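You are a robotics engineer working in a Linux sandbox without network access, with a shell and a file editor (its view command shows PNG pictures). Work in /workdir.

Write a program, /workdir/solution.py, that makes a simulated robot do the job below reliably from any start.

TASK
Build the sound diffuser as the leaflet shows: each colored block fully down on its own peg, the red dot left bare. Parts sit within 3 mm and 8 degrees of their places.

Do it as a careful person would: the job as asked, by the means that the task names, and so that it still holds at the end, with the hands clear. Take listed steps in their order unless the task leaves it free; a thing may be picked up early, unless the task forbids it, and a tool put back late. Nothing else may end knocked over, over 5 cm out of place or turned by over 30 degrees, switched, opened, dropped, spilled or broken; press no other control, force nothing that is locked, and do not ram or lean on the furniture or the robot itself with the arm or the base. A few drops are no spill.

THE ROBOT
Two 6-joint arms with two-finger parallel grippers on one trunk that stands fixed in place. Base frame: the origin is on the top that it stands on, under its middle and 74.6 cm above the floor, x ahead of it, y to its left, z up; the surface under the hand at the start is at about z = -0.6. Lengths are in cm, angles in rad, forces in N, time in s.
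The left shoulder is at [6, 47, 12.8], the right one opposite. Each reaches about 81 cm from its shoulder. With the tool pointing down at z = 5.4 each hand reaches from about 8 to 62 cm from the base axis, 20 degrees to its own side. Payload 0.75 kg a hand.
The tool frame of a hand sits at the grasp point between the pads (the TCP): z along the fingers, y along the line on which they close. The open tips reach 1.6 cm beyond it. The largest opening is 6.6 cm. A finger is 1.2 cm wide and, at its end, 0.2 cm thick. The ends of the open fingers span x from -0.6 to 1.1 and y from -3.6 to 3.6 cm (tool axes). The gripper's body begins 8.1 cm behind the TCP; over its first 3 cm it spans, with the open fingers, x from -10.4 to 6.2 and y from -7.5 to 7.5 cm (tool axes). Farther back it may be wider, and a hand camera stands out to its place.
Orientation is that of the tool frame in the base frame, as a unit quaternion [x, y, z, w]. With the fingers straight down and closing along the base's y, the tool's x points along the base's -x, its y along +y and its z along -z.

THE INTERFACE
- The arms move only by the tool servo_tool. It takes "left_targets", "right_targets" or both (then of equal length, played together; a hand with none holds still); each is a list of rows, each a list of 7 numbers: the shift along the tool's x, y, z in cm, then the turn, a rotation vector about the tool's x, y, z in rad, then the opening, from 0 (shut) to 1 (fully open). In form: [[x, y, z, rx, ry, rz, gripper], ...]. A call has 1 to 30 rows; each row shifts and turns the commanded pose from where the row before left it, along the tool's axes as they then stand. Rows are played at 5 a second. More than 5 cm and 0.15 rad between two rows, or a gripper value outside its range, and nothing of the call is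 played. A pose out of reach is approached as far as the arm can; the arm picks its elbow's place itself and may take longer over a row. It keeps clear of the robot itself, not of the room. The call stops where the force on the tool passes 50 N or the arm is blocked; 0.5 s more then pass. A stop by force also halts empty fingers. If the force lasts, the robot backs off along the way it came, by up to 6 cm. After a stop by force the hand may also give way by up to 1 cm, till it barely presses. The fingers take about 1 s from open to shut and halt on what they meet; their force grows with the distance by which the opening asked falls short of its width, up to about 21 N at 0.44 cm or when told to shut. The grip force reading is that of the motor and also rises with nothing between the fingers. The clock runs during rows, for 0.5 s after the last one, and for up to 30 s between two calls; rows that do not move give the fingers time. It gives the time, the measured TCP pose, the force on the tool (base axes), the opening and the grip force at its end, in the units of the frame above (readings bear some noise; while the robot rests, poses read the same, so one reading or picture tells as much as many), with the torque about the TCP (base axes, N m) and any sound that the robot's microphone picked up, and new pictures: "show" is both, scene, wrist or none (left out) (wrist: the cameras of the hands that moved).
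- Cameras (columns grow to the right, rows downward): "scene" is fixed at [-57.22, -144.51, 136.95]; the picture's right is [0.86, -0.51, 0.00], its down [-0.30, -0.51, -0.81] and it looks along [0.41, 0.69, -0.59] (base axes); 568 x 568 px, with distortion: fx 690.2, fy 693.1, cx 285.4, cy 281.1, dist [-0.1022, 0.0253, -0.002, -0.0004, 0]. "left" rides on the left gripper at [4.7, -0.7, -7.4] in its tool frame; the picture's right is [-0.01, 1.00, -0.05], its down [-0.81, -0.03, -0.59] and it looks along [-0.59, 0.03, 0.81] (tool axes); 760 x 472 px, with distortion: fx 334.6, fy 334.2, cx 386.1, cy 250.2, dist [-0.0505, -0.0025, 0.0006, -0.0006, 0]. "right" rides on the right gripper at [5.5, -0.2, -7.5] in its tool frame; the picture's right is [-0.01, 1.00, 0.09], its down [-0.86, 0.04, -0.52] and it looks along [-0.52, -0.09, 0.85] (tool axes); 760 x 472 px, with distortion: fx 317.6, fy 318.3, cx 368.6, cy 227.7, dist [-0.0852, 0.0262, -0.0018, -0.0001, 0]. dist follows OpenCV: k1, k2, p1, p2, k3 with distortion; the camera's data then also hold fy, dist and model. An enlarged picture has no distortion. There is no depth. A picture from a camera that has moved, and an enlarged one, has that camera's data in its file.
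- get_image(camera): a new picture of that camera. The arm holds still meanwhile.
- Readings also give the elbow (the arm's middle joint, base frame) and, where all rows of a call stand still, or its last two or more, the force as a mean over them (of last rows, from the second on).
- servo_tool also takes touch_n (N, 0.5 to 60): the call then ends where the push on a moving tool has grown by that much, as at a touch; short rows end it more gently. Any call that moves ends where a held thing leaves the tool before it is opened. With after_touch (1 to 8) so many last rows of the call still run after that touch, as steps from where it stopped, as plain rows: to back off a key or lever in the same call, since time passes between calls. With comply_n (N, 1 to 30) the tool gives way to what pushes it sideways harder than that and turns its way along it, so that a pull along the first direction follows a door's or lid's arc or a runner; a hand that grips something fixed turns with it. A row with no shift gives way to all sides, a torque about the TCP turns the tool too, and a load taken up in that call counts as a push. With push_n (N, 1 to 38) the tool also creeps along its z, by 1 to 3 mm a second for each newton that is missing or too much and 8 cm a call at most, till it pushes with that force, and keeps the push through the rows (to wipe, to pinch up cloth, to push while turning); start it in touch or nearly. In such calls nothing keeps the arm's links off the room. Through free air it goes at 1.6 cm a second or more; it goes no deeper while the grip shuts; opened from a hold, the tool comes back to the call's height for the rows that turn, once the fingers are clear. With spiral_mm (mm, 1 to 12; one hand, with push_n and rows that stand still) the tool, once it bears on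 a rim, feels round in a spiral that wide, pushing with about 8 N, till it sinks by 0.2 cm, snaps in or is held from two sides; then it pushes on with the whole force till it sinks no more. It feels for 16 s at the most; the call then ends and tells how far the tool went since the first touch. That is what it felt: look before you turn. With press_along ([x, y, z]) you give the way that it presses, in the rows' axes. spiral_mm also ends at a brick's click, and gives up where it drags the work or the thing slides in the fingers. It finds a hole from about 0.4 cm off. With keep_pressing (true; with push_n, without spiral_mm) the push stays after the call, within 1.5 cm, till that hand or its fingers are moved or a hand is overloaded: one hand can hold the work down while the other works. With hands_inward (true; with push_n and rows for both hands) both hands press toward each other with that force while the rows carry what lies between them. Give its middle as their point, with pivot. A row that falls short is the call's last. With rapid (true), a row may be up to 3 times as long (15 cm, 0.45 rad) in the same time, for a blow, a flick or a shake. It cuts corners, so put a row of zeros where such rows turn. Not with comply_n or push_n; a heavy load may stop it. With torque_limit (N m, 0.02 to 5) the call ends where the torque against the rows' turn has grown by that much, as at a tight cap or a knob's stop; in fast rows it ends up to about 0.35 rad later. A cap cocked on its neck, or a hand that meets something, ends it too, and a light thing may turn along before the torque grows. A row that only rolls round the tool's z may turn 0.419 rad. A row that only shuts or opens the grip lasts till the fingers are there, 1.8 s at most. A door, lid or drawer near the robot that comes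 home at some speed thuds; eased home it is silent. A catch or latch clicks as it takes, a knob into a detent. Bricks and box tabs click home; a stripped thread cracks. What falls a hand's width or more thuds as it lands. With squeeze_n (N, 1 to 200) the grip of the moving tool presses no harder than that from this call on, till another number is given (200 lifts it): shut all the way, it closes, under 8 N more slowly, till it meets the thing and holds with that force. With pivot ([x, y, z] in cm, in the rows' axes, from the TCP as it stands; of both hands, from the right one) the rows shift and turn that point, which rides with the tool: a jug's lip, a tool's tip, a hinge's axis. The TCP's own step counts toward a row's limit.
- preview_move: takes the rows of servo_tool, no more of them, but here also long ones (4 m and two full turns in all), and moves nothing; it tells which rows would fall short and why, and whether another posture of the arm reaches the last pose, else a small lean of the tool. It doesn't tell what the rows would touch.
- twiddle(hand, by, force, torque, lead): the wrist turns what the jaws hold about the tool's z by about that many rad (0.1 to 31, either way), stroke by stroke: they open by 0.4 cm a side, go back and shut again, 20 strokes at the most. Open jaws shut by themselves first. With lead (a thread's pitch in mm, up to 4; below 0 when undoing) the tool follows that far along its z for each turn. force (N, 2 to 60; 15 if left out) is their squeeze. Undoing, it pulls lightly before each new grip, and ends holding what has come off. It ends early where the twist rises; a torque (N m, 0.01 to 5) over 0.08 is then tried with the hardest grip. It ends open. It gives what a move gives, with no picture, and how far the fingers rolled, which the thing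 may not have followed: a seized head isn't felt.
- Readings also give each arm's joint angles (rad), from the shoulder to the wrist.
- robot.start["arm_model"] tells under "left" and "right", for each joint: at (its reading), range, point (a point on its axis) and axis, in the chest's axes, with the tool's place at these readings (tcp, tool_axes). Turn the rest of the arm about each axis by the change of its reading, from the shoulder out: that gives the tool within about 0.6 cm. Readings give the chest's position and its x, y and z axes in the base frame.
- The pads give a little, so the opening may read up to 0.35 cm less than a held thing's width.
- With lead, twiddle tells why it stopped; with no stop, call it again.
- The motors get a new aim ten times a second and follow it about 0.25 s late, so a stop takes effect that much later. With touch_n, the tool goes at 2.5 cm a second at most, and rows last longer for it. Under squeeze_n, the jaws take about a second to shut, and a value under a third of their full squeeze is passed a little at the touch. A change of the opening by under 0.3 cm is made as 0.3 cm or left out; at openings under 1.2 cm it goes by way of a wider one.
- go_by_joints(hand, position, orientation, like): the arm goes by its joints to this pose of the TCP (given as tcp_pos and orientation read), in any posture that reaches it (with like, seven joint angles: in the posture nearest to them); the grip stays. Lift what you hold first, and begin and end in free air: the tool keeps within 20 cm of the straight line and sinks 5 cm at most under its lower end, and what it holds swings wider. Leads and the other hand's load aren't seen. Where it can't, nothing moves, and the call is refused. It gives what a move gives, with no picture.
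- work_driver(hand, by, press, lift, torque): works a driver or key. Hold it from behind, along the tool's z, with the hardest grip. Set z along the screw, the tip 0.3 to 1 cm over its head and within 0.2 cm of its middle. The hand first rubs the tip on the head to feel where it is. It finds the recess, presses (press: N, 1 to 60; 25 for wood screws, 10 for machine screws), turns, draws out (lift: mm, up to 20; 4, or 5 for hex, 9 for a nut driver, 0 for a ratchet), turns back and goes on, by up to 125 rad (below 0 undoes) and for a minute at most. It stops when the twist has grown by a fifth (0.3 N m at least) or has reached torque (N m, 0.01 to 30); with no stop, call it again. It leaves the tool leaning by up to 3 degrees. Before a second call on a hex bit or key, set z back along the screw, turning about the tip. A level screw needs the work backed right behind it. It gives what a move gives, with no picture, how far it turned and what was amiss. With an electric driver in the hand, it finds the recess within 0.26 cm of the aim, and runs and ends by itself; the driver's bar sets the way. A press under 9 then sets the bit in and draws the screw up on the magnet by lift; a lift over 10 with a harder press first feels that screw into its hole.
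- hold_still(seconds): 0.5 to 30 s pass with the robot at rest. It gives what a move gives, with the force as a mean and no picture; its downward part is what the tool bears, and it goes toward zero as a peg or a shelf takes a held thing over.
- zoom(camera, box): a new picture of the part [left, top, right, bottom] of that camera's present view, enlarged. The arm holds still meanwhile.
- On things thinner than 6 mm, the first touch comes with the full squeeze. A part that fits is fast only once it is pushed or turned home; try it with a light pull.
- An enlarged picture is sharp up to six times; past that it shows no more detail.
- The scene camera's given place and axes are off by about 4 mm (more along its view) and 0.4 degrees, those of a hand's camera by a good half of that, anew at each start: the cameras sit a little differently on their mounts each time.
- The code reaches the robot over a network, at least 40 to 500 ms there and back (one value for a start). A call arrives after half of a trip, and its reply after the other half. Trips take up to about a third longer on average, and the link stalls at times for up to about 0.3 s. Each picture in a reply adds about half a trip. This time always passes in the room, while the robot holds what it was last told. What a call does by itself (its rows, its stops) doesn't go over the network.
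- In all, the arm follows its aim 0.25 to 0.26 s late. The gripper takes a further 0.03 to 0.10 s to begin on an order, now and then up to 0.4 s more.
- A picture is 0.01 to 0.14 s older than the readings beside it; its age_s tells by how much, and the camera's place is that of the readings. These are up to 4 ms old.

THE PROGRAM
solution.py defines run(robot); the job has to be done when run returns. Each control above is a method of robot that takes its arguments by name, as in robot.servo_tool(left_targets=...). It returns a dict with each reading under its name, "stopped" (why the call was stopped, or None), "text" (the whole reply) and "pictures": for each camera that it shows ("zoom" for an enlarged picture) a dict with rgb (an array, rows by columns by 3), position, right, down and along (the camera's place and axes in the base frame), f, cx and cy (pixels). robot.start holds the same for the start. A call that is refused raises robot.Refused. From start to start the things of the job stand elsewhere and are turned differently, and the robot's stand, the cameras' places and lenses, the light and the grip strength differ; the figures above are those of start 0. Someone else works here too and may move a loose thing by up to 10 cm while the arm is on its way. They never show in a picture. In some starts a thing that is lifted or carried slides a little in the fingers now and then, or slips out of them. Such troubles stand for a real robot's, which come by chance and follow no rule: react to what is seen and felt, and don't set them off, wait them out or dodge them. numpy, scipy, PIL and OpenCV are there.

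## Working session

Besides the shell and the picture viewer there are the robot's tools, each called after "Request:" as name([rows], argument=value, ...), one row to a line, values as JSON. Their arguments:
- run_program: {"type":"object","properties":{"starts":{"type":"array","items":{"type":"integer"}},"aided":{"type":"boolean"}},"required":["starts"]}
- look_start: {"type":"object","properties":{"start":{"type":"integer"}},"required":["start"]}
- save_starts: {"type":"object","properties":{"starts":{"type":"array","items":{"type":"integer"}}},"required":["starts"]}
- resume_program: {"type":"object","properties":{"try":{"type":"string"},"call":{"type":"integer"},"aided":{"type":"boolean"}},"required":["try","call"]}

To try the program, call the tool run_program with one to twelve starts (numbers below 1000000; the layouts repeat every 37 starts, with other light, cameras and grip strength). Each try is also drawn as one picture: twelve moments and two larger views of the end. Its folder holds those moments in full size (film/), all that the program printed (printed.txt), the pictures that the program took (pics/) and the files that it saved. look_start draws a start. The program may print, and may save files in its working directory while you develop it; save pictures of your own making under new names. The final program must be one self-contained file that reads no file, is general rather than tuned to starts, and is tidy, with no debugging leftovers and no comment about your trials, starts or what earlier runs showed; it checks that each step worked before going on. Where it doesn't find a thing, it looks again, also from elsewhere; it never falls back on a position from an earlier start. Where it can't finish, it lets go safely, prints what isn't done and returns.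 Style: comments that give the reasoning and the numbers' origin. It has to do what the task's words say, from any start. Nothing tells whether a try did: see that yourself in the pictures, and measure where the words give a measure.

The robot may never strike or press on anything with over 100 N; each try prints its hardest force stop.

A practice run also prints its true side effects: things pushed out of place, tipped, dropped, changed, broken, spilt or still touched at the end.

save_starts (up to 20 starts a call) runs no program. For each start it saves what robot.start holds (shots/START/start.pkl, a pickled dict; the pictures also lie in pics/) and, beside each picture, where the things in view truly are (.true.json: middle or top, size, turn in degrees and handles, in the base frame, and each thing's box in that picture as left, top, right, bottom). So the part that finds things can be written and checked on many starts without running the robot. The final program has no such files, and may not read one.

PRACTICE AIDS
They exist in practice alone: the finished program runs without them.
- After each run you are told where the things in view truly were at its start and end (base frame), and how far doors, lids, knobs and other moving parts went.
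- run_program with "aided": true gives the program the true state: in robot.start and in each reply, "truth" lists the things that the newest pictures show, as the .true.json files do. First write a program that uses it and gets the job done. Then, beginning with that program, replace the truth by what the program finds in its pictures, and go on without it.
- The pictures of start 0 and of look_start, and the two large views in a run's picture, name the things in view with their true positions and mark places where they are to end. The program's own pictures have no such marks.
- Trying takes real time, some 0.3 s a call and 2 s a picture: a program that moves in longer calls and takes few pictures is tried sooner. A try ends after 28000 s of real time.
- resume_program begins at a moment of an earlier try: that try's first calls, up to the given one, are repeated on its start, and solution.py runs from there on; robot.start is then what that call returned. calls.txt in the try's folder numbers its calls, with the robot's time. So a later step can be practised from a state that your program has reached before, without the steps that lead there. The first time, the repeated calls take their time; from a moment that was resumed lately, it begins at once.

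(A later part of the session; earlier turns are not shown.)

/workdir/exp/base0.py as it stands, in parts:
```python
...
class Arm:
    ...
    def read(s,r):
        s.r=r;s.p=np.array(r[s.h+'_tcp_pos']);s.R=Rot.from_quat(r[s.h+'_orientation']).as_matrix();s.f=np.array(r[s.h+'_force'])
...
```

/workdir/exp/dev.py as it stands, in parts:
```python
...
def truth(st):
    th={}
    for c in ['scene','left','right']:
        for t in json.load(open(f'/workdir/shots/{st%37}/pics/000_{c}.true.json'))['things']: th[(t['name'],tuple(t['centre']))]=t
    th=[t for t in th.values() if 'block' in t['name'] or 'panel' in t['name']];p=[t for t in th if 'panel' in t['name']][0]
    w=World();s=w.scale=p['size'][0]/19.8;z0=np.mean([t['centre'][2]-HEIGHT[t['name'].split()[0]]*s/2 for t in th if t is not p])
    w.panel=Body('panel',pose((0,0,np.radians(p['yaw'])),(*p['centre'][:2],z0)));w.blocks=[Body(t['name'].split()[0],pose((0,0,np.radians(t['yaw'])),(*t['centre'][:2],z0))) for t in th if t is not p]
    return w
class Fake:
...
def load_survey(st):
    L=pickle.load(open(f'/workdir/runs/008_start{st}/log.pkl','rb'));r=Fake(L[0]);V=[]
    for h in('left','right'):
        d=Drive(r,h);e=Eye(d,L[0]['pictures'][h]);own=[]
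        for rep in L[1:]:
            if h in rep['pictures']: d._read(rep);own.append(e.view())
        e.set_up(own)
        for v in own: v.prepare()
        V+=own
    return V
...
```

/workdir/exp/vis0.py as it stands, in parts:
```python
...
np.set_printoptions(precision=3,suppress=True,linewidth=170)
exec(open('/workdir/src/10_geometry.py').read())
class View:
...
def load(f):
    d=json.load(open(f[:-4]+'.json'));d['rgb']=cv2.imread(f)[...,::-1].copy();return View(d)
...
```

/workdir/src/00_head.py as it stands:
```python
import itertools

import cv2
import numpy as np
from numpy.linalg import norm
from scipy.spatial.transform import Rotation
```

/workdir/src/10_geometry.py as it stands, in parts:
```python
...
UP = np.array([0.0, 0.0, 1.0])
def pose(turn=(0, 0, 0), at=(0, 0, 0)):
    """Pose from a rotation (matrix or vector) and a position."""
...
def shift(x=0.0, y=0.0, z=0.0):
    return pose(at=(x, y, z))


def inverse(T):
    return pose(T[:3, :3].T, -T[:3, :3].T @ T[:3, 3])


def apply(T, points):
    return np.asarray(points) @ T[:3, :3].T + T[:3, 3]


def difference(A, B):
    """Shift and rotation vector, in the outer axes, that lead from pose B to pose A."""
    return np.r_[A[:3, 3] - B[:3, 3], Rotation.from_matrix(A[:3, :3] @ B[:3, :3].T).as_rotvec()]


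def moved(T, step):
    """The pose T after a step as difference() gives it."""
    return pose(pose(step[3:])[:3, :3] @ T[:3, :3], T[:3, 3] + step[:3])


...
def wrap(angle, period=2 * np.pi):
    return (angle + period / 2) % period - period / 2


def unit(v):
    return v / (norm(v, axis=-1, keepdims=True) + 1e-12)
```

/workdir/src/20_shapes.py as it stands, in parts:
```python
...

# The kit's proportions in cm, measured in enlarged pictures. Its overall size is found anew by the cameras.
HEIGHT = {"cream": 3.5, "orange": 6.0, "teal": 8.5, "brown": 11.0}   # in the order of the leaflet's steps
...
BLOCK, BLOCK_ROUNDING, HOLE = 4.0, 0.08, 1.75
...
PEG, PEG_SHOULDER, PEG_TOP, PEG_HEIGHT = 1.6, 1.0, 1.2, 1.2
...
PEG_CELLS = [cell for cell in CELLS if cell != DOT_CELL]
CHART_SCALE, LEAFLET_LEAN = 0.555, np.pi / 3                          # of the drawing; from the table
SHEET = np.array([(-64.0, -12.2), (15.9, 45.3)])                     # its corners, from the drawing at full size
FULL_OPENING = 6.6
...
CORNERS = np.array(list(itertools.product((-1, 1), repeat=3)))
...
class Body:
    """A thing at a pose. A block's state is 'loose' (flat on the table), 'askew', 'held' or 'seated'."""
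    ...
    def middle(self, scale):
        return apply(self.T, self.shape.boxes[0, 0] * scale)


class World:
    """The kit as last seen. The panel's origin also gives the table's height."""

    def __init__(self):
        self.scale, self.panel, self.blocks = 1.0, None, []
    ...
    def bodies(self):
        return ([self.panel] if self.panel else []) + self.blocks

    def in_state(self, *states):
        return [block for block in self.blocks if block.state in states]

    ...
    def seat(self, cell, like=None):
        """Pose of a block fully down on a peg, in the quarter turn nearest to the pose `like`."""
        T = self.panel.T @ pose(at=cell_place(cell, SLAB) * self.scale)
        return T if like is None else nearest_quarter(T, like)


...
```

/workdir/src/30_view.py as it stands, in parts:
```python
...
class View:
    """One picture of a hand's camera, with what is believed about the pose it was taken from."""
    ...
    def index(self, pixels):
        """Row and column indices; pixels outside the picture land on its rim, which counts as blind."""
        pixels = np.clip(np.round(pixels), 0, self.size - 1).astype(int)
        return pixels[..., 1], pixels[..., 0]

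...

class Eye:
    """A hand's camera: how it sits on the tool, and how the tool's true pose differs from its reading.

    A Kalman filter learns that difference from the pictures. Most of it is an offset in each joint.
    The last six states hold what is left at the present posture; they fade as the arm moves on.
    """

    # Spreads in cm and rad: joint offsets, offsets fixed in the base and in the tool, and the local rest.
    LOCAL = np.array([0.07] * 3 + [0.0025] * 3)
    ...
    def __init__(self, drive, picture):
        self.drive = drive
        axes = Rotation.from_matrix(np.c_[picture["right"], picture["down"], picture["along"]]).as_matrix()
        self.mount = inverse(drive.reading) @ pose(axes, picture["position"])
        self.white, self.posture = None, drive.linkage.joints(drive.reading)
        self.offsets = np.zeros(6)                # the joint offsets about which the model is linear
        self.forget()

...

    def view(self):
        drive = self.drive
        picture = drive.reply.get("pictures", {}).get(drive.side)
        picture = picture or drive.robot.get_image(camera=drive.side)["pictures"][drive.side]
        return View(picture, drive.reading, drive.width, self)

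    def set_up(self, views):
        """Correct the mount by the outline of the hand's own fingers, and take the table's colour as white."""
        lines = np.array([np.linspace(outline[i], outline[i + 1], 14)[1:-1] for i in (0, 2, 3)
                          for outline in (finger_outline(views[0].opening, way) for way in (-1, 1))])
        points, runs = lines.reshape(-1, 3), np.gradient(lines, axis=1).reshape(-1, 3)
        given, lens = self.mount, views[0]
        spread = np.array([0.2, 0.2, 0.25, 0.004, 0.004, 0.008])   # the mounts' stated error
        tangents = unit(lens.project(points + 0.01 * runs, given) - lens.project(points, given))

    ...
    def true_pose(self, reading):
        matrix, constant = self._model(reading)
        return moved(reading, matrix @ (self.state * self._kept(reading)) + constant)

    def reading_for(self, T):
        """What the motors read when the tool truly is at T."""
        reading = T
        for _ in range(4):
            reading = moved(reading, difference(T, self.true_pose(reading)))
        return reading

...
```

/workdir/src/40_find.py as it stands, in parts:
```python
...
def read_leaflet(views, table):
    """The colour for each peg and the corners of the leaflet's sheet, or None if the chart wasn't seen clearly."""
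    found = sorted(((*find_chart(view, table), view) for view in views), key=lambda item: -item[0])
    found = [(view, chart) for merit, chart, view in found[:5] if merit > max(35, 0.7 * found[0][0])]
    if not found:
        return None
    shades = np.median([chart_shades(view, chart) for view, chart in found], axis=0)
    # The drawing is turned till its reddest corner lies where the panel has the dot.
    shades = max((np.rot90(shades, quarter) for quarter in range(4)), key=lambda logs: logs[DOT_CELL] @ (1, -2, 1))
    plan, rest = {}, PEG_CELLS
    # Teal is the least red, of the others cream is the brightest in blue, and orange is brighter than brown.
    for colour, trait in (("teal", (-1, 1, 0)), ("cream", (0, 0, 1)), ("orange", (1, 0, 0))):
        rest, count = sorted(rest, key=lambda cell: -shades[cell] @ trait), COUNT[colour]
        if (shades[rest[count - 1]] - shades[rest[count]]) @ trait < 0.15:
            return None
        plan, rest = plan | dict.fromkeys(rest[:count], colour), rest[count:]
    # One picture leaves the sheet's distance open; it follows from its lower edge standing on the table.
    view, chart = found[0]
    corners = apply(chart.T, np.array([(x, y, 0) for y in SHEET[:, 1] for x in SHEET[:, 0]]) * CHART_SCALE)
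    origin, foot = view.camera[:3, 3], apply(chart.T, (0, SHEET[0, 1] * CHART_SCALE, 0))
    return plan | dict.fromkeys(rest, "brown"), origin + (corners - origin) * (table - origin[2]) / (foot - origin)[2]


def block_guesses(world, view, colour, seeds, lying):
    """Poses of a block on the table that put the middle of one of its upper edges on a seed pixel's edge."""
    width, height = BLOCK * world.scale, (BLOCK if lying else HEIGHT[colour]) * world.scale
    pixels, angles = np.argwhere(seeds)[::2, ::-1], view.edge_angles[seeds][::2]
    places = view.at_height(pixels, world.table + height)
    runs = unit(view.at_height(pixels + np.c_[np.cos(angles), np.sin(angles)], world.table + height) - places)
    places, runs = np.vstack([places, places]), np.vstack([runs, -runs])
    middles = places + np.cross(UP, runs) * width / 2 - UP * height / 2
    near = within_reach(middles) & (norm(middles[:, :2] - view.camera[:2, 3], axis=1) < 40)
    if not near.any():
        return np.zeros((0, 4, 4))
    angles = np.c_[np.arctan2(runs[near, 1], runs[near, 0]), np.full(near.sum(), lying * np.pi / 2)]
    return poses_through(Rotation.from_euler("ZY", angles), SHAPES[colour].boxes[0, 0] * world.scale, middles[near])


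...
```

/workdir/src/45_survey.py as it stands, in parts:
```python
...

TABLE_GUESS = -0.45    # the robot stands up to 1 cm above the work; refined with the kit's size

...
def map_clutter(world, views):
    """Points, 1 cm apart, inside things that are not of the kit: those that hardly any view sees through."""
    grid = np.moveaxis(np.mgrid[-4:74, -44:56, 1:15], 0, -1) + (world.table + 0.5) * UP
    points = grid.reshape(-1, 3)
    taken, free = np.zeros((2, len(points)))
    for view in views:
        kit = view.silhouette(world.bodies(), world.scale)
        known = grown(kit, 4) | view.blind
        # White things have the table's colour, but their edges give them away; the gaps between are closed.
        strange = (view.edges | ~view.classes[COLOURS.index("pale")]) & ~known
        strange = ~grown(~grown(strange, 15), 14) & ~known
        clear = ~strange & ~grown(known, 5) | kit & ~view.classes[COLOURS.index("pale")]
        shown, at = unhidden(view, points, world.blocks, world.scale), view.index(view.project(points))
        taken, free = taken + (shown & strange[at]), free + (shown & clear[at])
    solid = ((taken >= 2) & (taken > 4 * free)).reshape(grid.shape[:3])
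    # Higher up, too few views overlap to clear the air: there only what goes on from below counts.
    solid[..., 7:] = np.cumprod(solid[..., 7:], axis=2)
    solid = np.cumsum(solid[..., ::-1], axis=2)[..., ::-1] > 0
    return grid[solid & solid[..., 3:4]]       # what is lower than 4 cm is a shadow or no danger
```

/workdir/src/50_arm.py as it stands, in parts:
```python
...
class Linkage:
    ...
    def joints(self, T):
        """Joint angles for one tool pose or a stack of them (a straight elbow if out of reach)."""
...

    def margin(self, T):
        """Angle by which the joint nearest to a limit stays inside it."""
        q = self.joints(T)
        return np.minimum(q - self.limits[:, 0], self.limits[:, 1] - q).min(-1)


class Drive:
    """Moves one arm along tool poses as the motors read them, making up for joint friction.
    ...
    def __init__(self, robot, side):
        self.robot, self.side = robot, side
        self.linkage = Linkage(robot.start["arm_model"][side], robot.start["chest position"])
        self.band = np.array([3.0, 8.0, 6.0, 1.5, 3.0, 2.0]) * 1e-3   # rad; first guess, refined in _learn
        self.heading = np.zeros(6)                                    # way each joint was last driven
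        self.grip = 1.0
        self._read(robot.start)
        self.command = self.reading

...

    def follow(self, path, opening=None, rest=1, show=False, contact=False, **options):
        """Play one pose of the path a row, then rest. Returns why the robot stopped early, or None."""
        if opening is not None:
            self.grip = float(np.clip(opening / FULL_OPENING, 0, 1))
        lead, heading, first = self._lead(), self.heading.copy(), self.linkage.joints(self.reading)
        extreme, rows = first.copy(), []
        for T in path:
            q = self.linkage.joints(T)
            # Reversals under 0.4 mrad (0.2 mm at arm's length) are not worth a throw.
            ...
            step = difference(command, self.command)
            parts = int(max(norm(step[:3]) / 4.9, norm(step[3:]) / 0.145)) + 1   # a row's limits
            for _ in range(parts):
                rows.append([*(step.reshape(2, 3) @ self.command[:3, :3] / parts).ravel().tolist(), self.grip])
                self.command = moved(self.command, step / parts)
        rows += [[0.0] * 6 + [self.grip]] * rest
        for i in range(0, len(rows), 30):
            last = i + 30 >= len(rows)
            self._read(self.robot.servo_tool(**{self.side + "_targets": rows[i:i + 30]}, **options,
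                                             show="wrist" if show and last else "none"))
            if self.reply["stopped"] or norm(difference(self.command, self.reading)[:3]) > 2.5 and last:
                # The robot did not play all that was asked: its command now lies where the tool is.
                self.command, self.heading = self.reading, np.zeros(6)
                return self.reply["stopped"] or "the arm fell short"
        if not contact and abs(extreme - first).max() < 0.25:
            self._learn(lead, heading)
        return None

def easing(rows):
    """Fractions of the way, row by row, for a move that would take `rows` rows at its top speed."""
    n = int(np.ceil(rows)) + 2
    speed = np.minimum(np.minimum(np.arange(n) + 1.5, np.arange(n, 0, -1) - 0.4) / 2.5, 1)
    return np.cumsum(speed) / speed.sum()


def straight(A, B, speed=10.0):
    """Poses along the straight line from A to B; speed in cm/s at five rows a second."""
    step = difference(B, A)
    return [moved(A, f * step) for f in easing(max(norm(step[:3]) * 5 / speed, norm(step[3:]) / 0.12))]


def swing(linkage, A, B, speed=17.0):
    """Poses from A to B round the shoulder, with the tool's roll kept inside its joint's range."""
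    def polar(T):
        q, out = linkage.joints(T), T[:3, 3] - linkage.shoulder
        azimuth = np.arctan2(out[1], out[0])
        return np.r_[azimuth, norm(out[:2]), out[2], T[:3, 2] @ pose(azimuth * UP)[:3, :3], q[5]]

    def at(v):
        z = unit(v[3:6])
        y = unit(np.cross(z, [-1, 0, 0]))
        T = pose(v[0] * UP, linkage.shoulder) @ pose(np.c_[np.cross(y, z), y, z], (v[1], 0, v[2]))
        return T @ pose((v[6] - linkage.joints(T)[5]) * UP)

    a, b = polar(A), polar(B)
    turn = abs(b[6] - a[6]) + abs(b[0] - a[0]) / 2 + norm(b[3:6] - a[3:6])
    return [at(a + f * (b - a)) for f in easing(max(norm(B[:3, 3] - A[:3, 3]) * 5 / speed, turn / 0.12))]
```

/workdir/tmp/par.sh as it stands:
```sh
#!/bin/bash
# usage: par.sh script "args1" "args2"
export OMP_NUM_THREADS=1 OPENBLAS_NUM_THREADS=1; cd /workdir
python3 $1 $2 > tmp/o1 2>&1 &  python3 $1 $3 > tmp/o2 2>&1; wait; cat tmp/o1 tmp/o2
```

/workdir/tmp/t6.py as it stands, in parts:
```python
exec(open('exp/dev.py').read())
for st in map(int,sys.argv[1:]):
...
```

View /workdir/tmp/a.png

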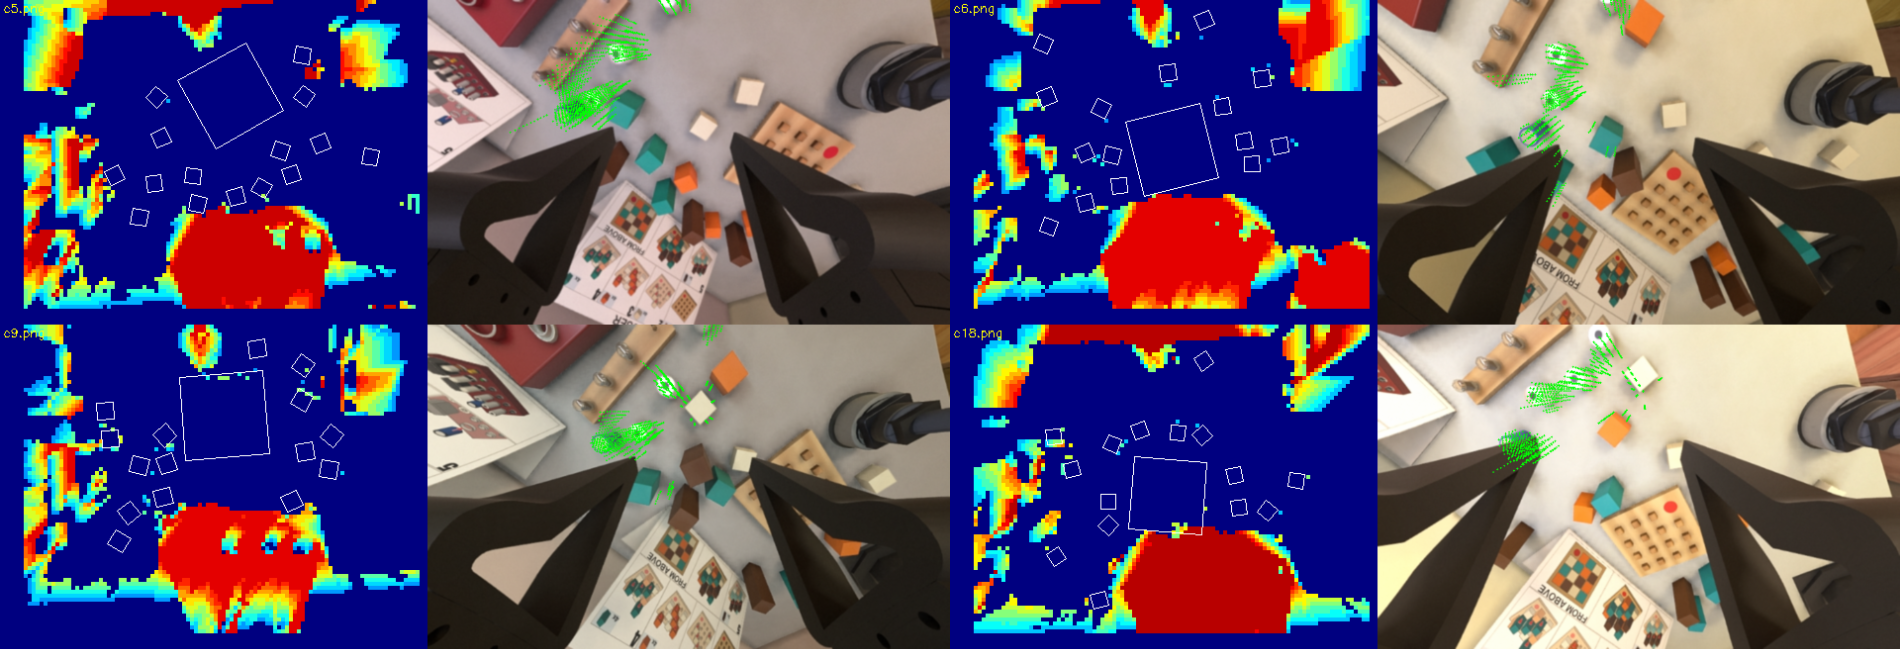

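```bash
cd /workdir && python3 - <<'E'
p='src/00_head.py';s=open(p).read()
s=s.replace("from scipy.spatial","from scipy import ndimage\nfrom scipy.spatial").replace("import itertools\n","import itertools\nfrom collections import namedtuple\n")
open(p,'w').write(s)
p='src/45_survey.py';s=open(p).read()
s=s.replace('''"""Points, 1 cm apart, inside things that are not of the kit: those that hardly any view sees through."""
    grid = np.moveaxis(np.mgrid[-4:74, -44:56, 1:15], 0, -1) + (world.table + 0.5) * UP''','''"""On a 1 cm grid, the distance to things that are not of the kit: places that hardly any view sees through."""
    grid = np.moveaxis(np.indices((72, 108, 14)), 0, -1) + CLUTTER_ORIGIN''')
s=s.replace('''    return grid[solid & solid[..., 3:4]]       # what is lower than 4 cm is a shadow or no danger
''','''    # What is lower than 4 cm or narrower than 2 cm is a shadow. Things of known shape need no such rough outline.
    solid &= solid[..., 3:4] & (box_distance(grid, *world.fixtures[0]) > 6)
    for body in world.bodies():
        solid &= box_distance(grid[..., :1, :], *body.box(world.scale)) > 1
    solid = ndimage.binary_opening(solid, np.ones((2, 2, 1)))
    return ndimage.distance_transform_edt(~np.pad(solid, ((0, 0), (0, 0), (0, 5))))
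''')
s=s.replace("TABLE_GUESS = -0.45 ","CLUTTER_ORIGIN = np.array([0.0, -50.0, 1.0])\nTABLE_GUESS = -0.45 ")
open(p,'w').write(s)
p='src/10_geometry.py';s=open(p).read()
s+='''

def box_distance(points, T, half):
    """Distance to a box with that pose and those half sizes; negative inside."""
    beyond = abs(apply(inverse(T), points)) - half
    return norm(np.maximum(beyond, 0), axis=-1) + np.minimum(beyond.max(-1), 0)
'''
open(p,'w').write(s)
p='src/20_shapes.py';s=open(p).read()
s=s.replace('''        return apply(self.T, self.shape.boxes[0, 0] * scale)
''','''        return apply(self.T, self.shape.boxes[0, 0] * scale)

    def box(self, scale):
        """Pose and half sizes of the box round it, pegs included."""
        half = self.shape.boxes.sum(1).max(0) * (1, 1, 0.5) * scale
        return self.T @ shift(z=half[2]), half
''')
open(p,'w').write(s)
p='src/40_find.py';s=open(p).read()
a=s.index("    corners = apply(chart.T, np.array([(x, y, 0) for y");b=s.index("def block_guesses")
s=s[:a]+'''    origin, foot = view.camera[:3, 3], apply(chart.T, (0, SHEET[0, 1] * CHART_SCALE, 0))
    stretch = (table - origin[2]) / (foot - origin)[2]
    middle = origin + (apply(chart.T, SHEET.mean(0) * CHART_SCALE) - origin) * stretch
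    box = pose(chart.T[:3, :3], middle), np.ptp(SHEET, axis=0) / 2 * CHART_SCALE * stretch
    return plan | dict.fromkeys(rest, "brown"), box


'''+s[b:]
s=s.replace("and the corners of the leaflet's sheet,","and the box that the leaflet fills,")
open(p,'w').write(s)
p='src/20_shapes.py';s=open(p).read()
s=s.replace("SHEET = np.array([(-64.0, -12.2), (15.9, 45.3)])                     # its corners, from the drawing at full size","SHEET = np.array([(-64.0, -12.2, -30), (15.9, 45.3, 0.3)])           # sheet and prop, about the full-size drawing")
open(p,'w').write(s)
p='src/30_view.py';s=open(p).read()
s=s.replace('''        axes = Rotation.from_matrix(np.c_[picture["right"], picture["down"], picture["along"]]).as_matrix()
        self.mount = inverse(drive.reading) @ pose(axes, picture["position"])
''','''        self.mount = self.given_mount = inverse(drive.reading) @ camera_pose(picture)
''')
a=s.index("    def view(self):");b=s.index("    def set_up")
s=s[:a]+'''    def view(self):
        drive = self.drive
        picture = drive.robot.get_image(camera=drive.side)["pictures"][drive.side]
        return View(picture, camera_pose(picture) @ inverse(self.given_mount), drive.width, self)

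'''+s[b:]
s=s.replace('''class Eye:''','''def camera_pose(picture):
    axes = Rotation.from_matrix(np.c_[picture["right"], picture["down"], picture["along"]])
    return pose(axes.as_matrix(), picture["position"])


class Eye:''')
open(p,'w').write(s)
s=open('exp/dev.py').read().replace("own.append(e.view())","own.append(View(rep['pictures'][h],d.reading,d.width,e))");open('exp/dev.py','w').write(s)
p='src/50_arm.py';s=open(p).read()
s=s.replace("[3.0, 8.0, 6.0, 1.5, 3.0, 2.0]","[3.0, 11.0, 6.0, 1.5, 3.0, 2.0]").replace("rest=1, show=False, contact","rest=1, contact")
s=s.replace('''**options,
                                             show="wrist" if show and last else "none"))''','''show="none", **options))''')
s=s.replace('''    def margin(self, T):
        """Angle by which the joint nearest to a limit stays inside it."""
        q = self.joints(T)''','''    def margin(self, T, offsets=0.0):
        """Angle by which the joint nearest to a limit stays inside it."""
        q = wrap(self.joints(T) - offsets)''')
s=s.replace('''    def margin(self''','''    def spine(self, T):
        """Points along the forearm and the outer half of the upper arm, for a stack of tool poses."""
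        waist, upper = self.joints(T)[:, :2].T
        elbow = self.shoulder + self.upper * np.c_[np.sin(upper) * np.cos(waist), np.sin(upper) * np.sin(waist), np.cos(upper)]
        wrist = T[:, :3, 3] - self.hand * T[:, :3, 2]
        return np.hstack([np.linspace(wrist, elbow, 10, axis=1), np.linspace(elbow, self.shoulder, 9, axis=1)[:, 1:5]])

    def margin(self''')
s=s.replace('''def swing(linkage, A, B, speed=17.0):
    """Poses from A to B round the shoulder, with the tool's roll kept inside its joint's range."""''','''def swing(linkage, A, B, turning=(0, 1), speed=17.0):
    """Poses from A to B round the shoulder. The tool turns on the given part of the way, within its joint's range."""''')
s=s.replace('''    return [at(a + f * (b - a)) for f in easing(max(norm(B[:3, 3] - A[:3, 3]) * 5 / speed, turn / 0.12))]''','''    rows = max(norm(B[:3, 3] - A[:3, 3]) * 5 / speed, turn / 0.12 / np.ptp(turning))
    return [at(a + np.repeat([f, np.interp(f, turning, (0, 1))], (3, 4)) * (b - a)) for f in easing(rows)]''')
open(p,'w').write(s)
E
cat > src/55_room.py <<'E'
# ---------------------------------------------------------------- keeping clear

# The camera post between the arms: its foot, and its tube, which leans back.
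POST = [(shift(z=3), np.array([5.0, 5.0, 5.0])), (shift(z=7) @ pose((0, -0.235, 0)) @ shift(z=25), np.array([2.5, 2.5, 25]))]
# The gripper's rail, both camera brackets and the motor, as boxes (lowest and highest corner) in tool axes.
HAND_BOXES = [((-3, -7.5, -10.1), (3.5, 7.5, -7.2)), ((3.5, -2.5, -10), (7.2, 2.5, -6.3)),
              ((-10.8, -2.4, -14), (-3, 2.4, -9.5)), ((-3.2, -3.2, -20), (3.2, 3.2, -12))]
LINK_RADIUS = 4.0
FINGER_GAP = 1.3       # the jaws open this much wider than a block


def box_points(low, high, spacing=1.8):
    """Points on a box's faces, nearer together than half the width of the thinnest thing around."""
    axes = [np.linspace(a, b, int(np.ceil((b - a) / spacing)) + 1) for a, b in zip(low, high)]
    points = np.array(list(itertools.product(*axes)))
    return points[(np.isclose(points, low) | np.isclose(points, high)).any(1)]


HAND_BODY = np.vstack([box_points(*box) for box in HAND_BOXES])


def hand_points(opening):
    """The hand's surface in tool axes. The fingers are wedges that widen from their tips at z = 1.6."""
    fingers = [(x, way * (opening / 2 + y), 1.6 - back) for back in (0, 0.6, 1.3, 2.1, 3.1, 4.3, 5.6, 7)
               for x in np.linspace(-0.1 - 0.35 * back, 0.9 + 0.34 * back, 2 + int(back / 2))
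               for y in (0, 0.25 + min(0.39 * back, 2.4)) for way in (-1, 1)]
    return np.vstack([fingers, HAND_BODY])


def clearances(world, linkage, tools, points, ignore):
    """For each tool pose, the arm's least distance to the things of known shape, and to the roughly mapped clutter."""
    spine = linkage.spine(tools)
    places = np.hstack([points @ np.swapaxes(tools[:, :3, :3], 1, 2) + tools[:, None, :3, 3], spine])
    radii = np.r_[np.zeros(len(points)), np.full(spine.shape[1], LINK_RADIUS)]
    distance = np.minimum(places[..., 2] - world.table, 8)
    for T, half in world.fixtures + [body.box(world.scale) for body in world.bodies() if body not in ignore]:
        near = (abs(places - T[:3, 3]) < abs(T[:3, :3]) @ half + 6).all(2)
        distance[near] = np.minimum(distance[near], box_distance(places[near], T, half))
    cells = np.moveaxis(places - CLUTTER_ORIGIN, -1, 0)
    clutter = ndimage.map_coordinates(world.clutter, cells, order=1, cval=8) - 0.5
    return (distance - radii).min(1), (clutter - radii).min(1)


def ascent(linkage, T, height):
    """Stops on the way from T up to a height: straight up as far as the arm gets, then drawn in or leant out."""
    rises = np.linspace(0, max(height - T[2, 3], 0), 25)
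    reached = np.cumprod(linkage.margin(np.array([shift(z=rise) @ T for rise in rises])) > 0.03)
    stop, top = shift(z=rises[max(reached.sum() - 1, 0)]) @ T, shift(z=rises[-1]) @ T
    if reached.all():
        return [stop]
    out = unit((T[:3, 3] - linkage.shoulder) * (1, 1, 0))
    changes = sorted(itertools.product(np.arange(-4, 20, 2), np.arange(0, 0.9, 0.15)), key=lambda c: abs(c[0]) + 25 * c[1])
    tops = np.array([moved(top, np.r_[-pull * out, lean * np.cross(out, UP)]) for pull, lean in changes])
    return [stop, tops[np.minimum(linkage.margin(tops), 0.12).argmax()]]


class Mishap(Exception):
    """A step did not go as planned. The program looks at things again and goes on."""


class Arm:
    """An arm with its camera and the block it holds. Its methods take true tool poses."""

    def __init__(self, robot, side):
        self.drive = Drive(robot, side)
        self.eye, self.linkage = Eye(self.drive, robot.start["pictures"][side]), self.drive.linkage
        self.load, self.hold = None, None          # the block in the fingers, and its pose in tool axes
        # Ahead of its own shoulder, the hand is out of the other arm's reach and above everything.
        self.rest = pose(np.diag([-1.0, 1, -1]), (30, 1.1 * self.linkage.shoulder[1], 28))

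    @property
    def tool(self):
        return self.eye.true_pose(self.drive.reading)

    def play(self, readings, **options):
        stopped = self.drive.follow(readings, **options)
        if stopped:
            raise Mishap(stopped)

    def go(self, T, speed=8.0, **options):
        self.play(straight(self.drive.reading, self.eye.reading_for(T), speed), **options)

    def settle(self, T, speed=8.0):
        """Go to a pose in free air, and correct what friction and sag leave over."""
        for _ in range(3):
            off = difference(T, self.tool)
            if norm(off[:2]) < 0.06 and abs(off[2]) < 0.15 and norm(off[3:]) < 0.008:
                break
            self.go(T, speed)

    def set_opening(self, opening):
        self.drive.follow([], opening, rest=2, contact=True)

    def routes(self, goal):
        """Ways up, across and down to a reading, the lowest first: all rows, and those that aren't vertical."""
        start = self.drive.reading
        lowest = max(start[2, 3], goal[2, 3])
        for height, turning in itertools.product(np.arange(lowest, max(lowest + 5, 31), 2), ((0, 1), (0.5, 1), (0, 0.5))):
            up, down = ascent(self.linkage, start, height), ascent(self.linkage, goal, height)[::-1]
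            across = swing(self.linkage, up[-1], down[0], turning)
            across = (straight(*up) if len(up) > 1 else []) + across + (straight(*down) if len(down) > 1 else [])
            if self.linkage.margin(np.array(across)).min() > 0:
                yield straight(start, up[0]) + across + straight(down[-1], goal), across

    def travel(self, world, T):
        """Go to a pose by the lowest way that leaves 1.5 cm to everything, or else by the clearest."""
        points, options = hand_points(self.drive.width), []
        if self.load:
            half = self.load.box(world.scale)[1]
            points = np.vstack([points, apply(self.hold, box_points(-half, half) + half * UP)])
        for rows, across in self.routes(self.eye.reading_for(T)):
            tools = [self.eye.true_pose(reading) for reading in across]
            tools += [moved(a, difference(b, a) / 2) for a, b in zip(tools, tools[1:])]
            known, clutter = clearances(world, self.linkage, np.array(tools), points, [self.load])
            if known.min() > 0.1:
                options.append((4 * max(1.5 - known.min(), 0) + np.maximum(1.5 - clutter, 0).mean(), rows))
                if options[-1][0] == 0:
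                    break
        if not options:
            raise Mishap("no clear way")
        self.play(min(options, key=lambda option: option[0])[1])

    def viewpoint(self, target):
        """A pose high over the table, short of the leaflet, from which the camera has the target ahead of the fingers."""
        foot = self.linkage.shoulder * (1, 1, 0)
        out = np.array([np.clip(target[0] - 3, 20, 38), target[1], 0]) - foot
        poses = []
        for height, roll in itertools.product((38, 34, 30), (0, 1.4, -1.4, 2.6, -2.6)):
            camera = foot + unit(out) * np.clip(norm(out) - 3, 22, 42) + height * UP
            z = unit(np.r_[target[:2], 0] - camera)
            y = unit(np.cross(out, z))
            # The part of the picture that the fingers leave free lies about 0.27 rad off the tool's axis.
            poses.append(pose(np.c_[np.cross(y, z), y, z], camera) @ pose(roll * UP) @ pose((0, 0.27, 0))
                         @ pose(at=-self.eye.mount[:3, 3]))
        return poses[np.minimum(self.linkage.margin(np.array(poses), self.eye.offsets), 0.1).argmax()]
E
cat > src/60_plan.py <<'E'
# ---------------------------------------------------------------- choosing grips

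# One block carried by one arm: its pose in the tool's axes, where it starts and ends, and the peg there, if any.
Move = namedtuple("Move", "cost arm block hold start goal cell")
NO_MOVE = Move(np.inf, *[None] * 6)
QUARTERS = np.array([pose(quarter * np.pi / 2 * UP) for quarter in range(4)])
PADS = np.array([0.4, 0, 1.6])     # the fingers touch with their very tips
DETOUR = 9.0                       # the cost at which setting a block down on the way is the better choice


def holds(block, scale):
    """Ways to hold a block between two of its sides, as its poses in tool axes, and what each costs.

    The tool leans about the closing line. Up to 30 degrees that brings the camera over the block,
    so that it sees both block and peg; leaning the other way hides the peg from it.
    """
    height, ways = HEIGHT[block.kind] * scale, []
    upright = block.T[2, 2] > 0.95
    for lean in range(-40, 51, 10) if upright else range(-175, 180, 15):
        # Neighbours on the panel are 2.3 cm lower at least, which leaves room for the shallower grip.
        for depth in (1.5, 2.2) if abs(lean) < 60 else (height / 2, height - 1.8):
            tool = pose(np.diag([-1.0, 1, -1]), (height - depth) * UP) @ pose((0, np.radians(lean), 0)) @ pose(at=-PADS)
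            cost = np.interp(lean, (-90, -40, 0, 10, 30, 50, 90), (1, 4, 0.2, 0, 0.3, 1.5, 1))
            ways.append((inverse(tool), cost + 0.3 * (depth < 2)))
    return tuple(np.array(part) for part in zip(*ways))


def station_costs(world, arm, T, grips, rise, ignore):
    """For each grip and quarter turn, the cost of having a block at T and `rise` above it; infinite if impossible."""
    tools = (T @ QUARTERS @ np.linalg.inv(grips)[:, None]).reshape(-1, 4, 4)
    margin = np.minimum(*(arm.linkage.margin(shift(z=z) @ tools, arm.eye.offsets) for z in (0, rise)))
    costs, fit = np.full(len(tools), np.inf), margin > 0.05
    if fit.any():
        known, clutter = clearances(world, arm.linkage, tools[fit], hand_points(BLOCK * world.scale + FINGER_GAP), ignore)
        costs[fit] = (np.where(known > 0.15, 4 * np.maximum(1.2 - known, 0) ** 2, np.inf)
                      + 1.5 * np.maximum(2 - clutter, 0) + 10 * np.maximum(0.25 - margin[fit], 0))
    return costs.reshape(-1, 4)


def entry_height(world, cell):
    """How high over its seat a block has to come in to pass over the pegs and its neighbours."""
    neighbours = [HEIGHT[block.kind] for block in world.in_state("seated") if abs(np.subtract(block.cell, cell)).max() == 1]
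    return max(neighbours, default=PEG_HEIGHT) * world.scale + 0.8


def best_moves(world, arms, block, goals, ignore=()):
    """For each goal (pose, peg or None), the cheapest Move that takes the block there in one grip."""
    grips, grip_costs = holds(block, world.scale)
    moves, ignore = [NO_MOVE] * len(goals), [block, *ignore]
    # After a failure, chance favours another grip than the last one.
    random = np.random.default_rng(block.failures)
    for arm in arms:
        taking = station_costs(world, arm, block.T, grips, 4.5, ignore) + grip_costs[:, None]
        taking += random.uniform(0, min(block.failures, 3), taking.shape)
        usable = np.isfinite(taking.min(1))
        for i, (goal, cell) in enumerate(goals if usable.any() else []):
            rise = entry_height(world, cell) + 1 if cell else 4.5
            putting = station_costs(world, arm, goal, grips[usable], rise, ignore)
            costs = taking[usable].min(1) + putting.min(1)
            k = costs.argmin()
            if costs[k] < moves[i].cost:
                moves[i] = Move(costs[k], arm, block, grips[usable][k], block.T @ QUARTERS[taking[usable][k].argmin()],
                                goal @ QUARTERS[putting[k].argmin()], cell)
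    return moves


def free_places(world, block, count=8):
    """Places on the table with room for that block and the fingers, the nearest to both arms first."""
    places = np.moveaxis(np.mgrid[10:52:2, -24:44:2, 0:1], 0, -1).reshape(-1, 3) + (world.table + 2) * UP
    boxes = world.fixtures + [body.box(world.scale) for body in world.bodies() if body is not block]
    room = np.min([box_distance(places, *box) for box in boxes], axis=0)
    room = np.minimum(room, ndimage.map_coordinates(world.clutter, (places - CLUTTER_ORIGIN).T, order=1, mode="nearest"))
    chosen = []
    for i in np.argsort(norm((places[:, :2] - (22, 0)) * (0.6, 1), axis=1) - 3 * np.minimum(room, 8)):
        if room[i] > 4.5 and all(norm(places[i] - other) > 5 for other, _ in chosen):
            chosen.append((places[i], room[i]))
    return [(place - 2 * UP, room) for place, room in chosen[:count]]


def detour(world, arms, block, seats):
    """A Move that sets the block down where, and how, it is nearer to getting onto one of the seats."""
    half, goals = block.box(world.scale)[1], []
    for place, room in free_places(world, block):
        goals += [pose(turn * UP, place) for turn in (0, np.pi / 4)]
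        if block.T[2, 2] < 0.5 and room > half[2] + 2:
            goals += [pose(turn * UP, place + half[0] * UP) @ pose((0, np.pi / 2, 0)) @ shift(z=-half[2])
                      for turn in np.arange(6) * np.pi / 3]
    options = []
    for move in best_moves(world, arms, block, [(goal, None) for goal in goals]):
        if move.arm:
            onward = min(then.cost for then in best_moves(world, arms, Body(block.kind, move.goal), seats, [block]))
            if move.goal[2, 2] > block.T[2, 2] + 0.4:       # standing it more upright is progress in itself
                onward = min(onward, (3 - move.goal[2, 2]) * DETOUR)
            options.append(move._replace(cost=move.cost + onward))
    return min(options, key=lambda move: move.cost, default=NO_MOVE)


def make_way(world, arms, block):
    """A Move that takes the nearest loose neighbour away from a block that the hand can't get at."""
    def distance(point):
        return norm((point - block.middle(world.scale))[:2])

    others = [other for other in world.in_state("loose", "askew") if 0 < distance(other.middle(world.scale)) < 15]
    for other in sorted(others, key=lambda other: distance(other.middle(world.scale)) - other.middle(world.scale)[2]):
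        goals = [(pose(at=place), None) for place, _ in free_places(world, other, 16) if distance(place) > 16]
        move = min(best_moves(world, arms, other, goals), key=lambda move: move.cost, default=NO_MOVE)
        if move.arm:
            return move
    return NO_MOVE


def next_move(world, arms, blocks, cells):
    """What to do next to get these blocks of one colour onto those pegs."""
    seats = [(world.seat(cell), cell) for cell in cells]
    table = [best_moves(world, arms, block, seats) for block in blocks]
    # Blocks and pegs are paired all at once, so that no block is left with a peg that its arm can't reach.
    pairings = ([row[i] for row, i in zip(table, order)] for order in itertools.permutations(range(len(cells))))
    moves = min(pairings, key=lambda moves: sum(min(move.cost, 2 * DETOUR) for move in moves))
    # A block that lies askew may be in the others' way, so it goes first.
    ranked = sorted(zip(blocks, moves), key=lambda pair: (pair[0].failures // 3, pair[0].state != "askew", pair[1].cost))
    for block, move in ranked:
        if move.cost > DETOUR:
            other = detour(world, arms, block, seats)
            move = other if other.cost + 4 < move.cost else move
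        if move.arm:
            return move
    return min((make_way(world, arms, block) for block in blocks), key=lambda move: move.cost)
E
cat > tmp/p1.py <<'E'
exec(open('exp/dev.py').read())
PLAN=dict(zip(PEG_CELLS,[{'C':'cream','O':'orange','T':'teal','B':'brown'}[c] for c in 'CBOTTOBCOTCBCTO']))
for st in map(int,sys.argv[1:]):
    t=time.time();w=truth(st);r=Fake(pickle.load(open(f'shots/{st}/start.pkl','rb')));arms=[Arm(r,h) for h in('left','right')]
    xs=[apply(b.box(w.scale)[0],CORNERS*b.box(w.scale)[1]) for b in w.bodies()];xs=np.vstack(xs);x0=max(50,xs[(xs[:,1]>-6)&(xs[:,1]<25),0].max()+2)
    w.fixtures=[(pose((0,np.pi/6,0),(x0,10,0))@shift(8,0,16),np.array([8,17,16]))]+POST;w.clutter=np.full((5,5,5),9.)
    o=[]
    for colour in HEIGHT:
        for n in range(12):
            bl=[b for b in w.in_state('loose') if b.kind==colour];cells=[c for c in PLAN if PLAN[c]==colour and c not in [b.cell for b in w.blocks]]
            if not bl: break
            m=next_move(w,arms,bl,cells)
            if not m.arm: o.append('STUCK');break
            a=m.arm;a.play=lambda rows,a=a:setattr(a.drive,'reading',rows[-1]);a.drive.width=5.3
            try:
                a.travel(w,shift(z=3.5)@m.start@inverse(m.hold));a.drive.reading=m.start@inverse(m.hold);a.load,a.hold=m.block,m.hold;a.drive.width=4
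                a.travel(w,shift(z=entry_height(w,m.cell) if m.cell else 1)@m.goal@inverse(m.hold))
            except Mishap: o.append('NOWAY')
            a.load=None;a.drive.reading=shift(z=3.5)@m.goal@inverse(m.hold)
            m.block.T=m.goal
            if m.cell: m.block.state,m.block.cell='seated',m.cell
            lean=np.degrees(np.arctan2(m.hold[0,2],-m.hold[2,2]))
            if m.cost>3 or not m.cell or lean<-1: o.append('%s%s%.0f%s(%.0f)'%(a.drive.side[0].upper(),m.block.kind[0],lean,'' if m.cell else '*' if m.block.kind==colour else '!',m.cost))
    print(st,len(w.blocks),'%.0fs'%(time.time()-t),*o)
E
tmp/par.sh tmp/p1.py "$(seq 0 18)" "$(seq 19 36)"
```

```text
0 15 8s Ro10*(0) Lb-20(5)
1 15 11s Rb30*(1)
2 15 7s Rt10*(1)
3 15 8s
4 15 7s
5 15 7s Lo0(4) Rt30(5)
6 15 6s
7 15 8s Rb10*(1)
8 15 8s Ro30(4)
9 15 8s
10 15 7s Rb30(5)
11 15 9s Rb30*(1)
12 15 7s Rb10*(0)
13 15 6s Lt50(4)
14 15 7s Rt-10(1)
15 15 9s Rt30(4) Rb20*(1)
16 15 7s Lb50(6)
17 15 12s Rt10*(1) Rt10*(1)
18 15 9s Rt20(4) Rb50*(3)
19 15 7s Lo-10(2)
20 15 7s Rt30(5) Rb20*(1)
21 15 7s Rt30(4)
22 15 7s Lo-20(4) Rt30(4)
23 15 8s Lb30(5)
24 15 8s Ro30(6) Rb10*(1)
25 15 7s Rb10*(0)
26 15 8s Rt10*(1) Lb20(4)
27 15 5s
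28 15 7s
29 15 6s Lo20(4) Rt30(3) Rb-30(3)
30 15 6s
31 14 7s Lo20(3)
32 15 7s Lo30(9)
33 15 8s Rb10*(0)
34 15 7s Rt0*(1)
35 15 6s Lt-30(5)
36 15 7s Lc-10(2)
```

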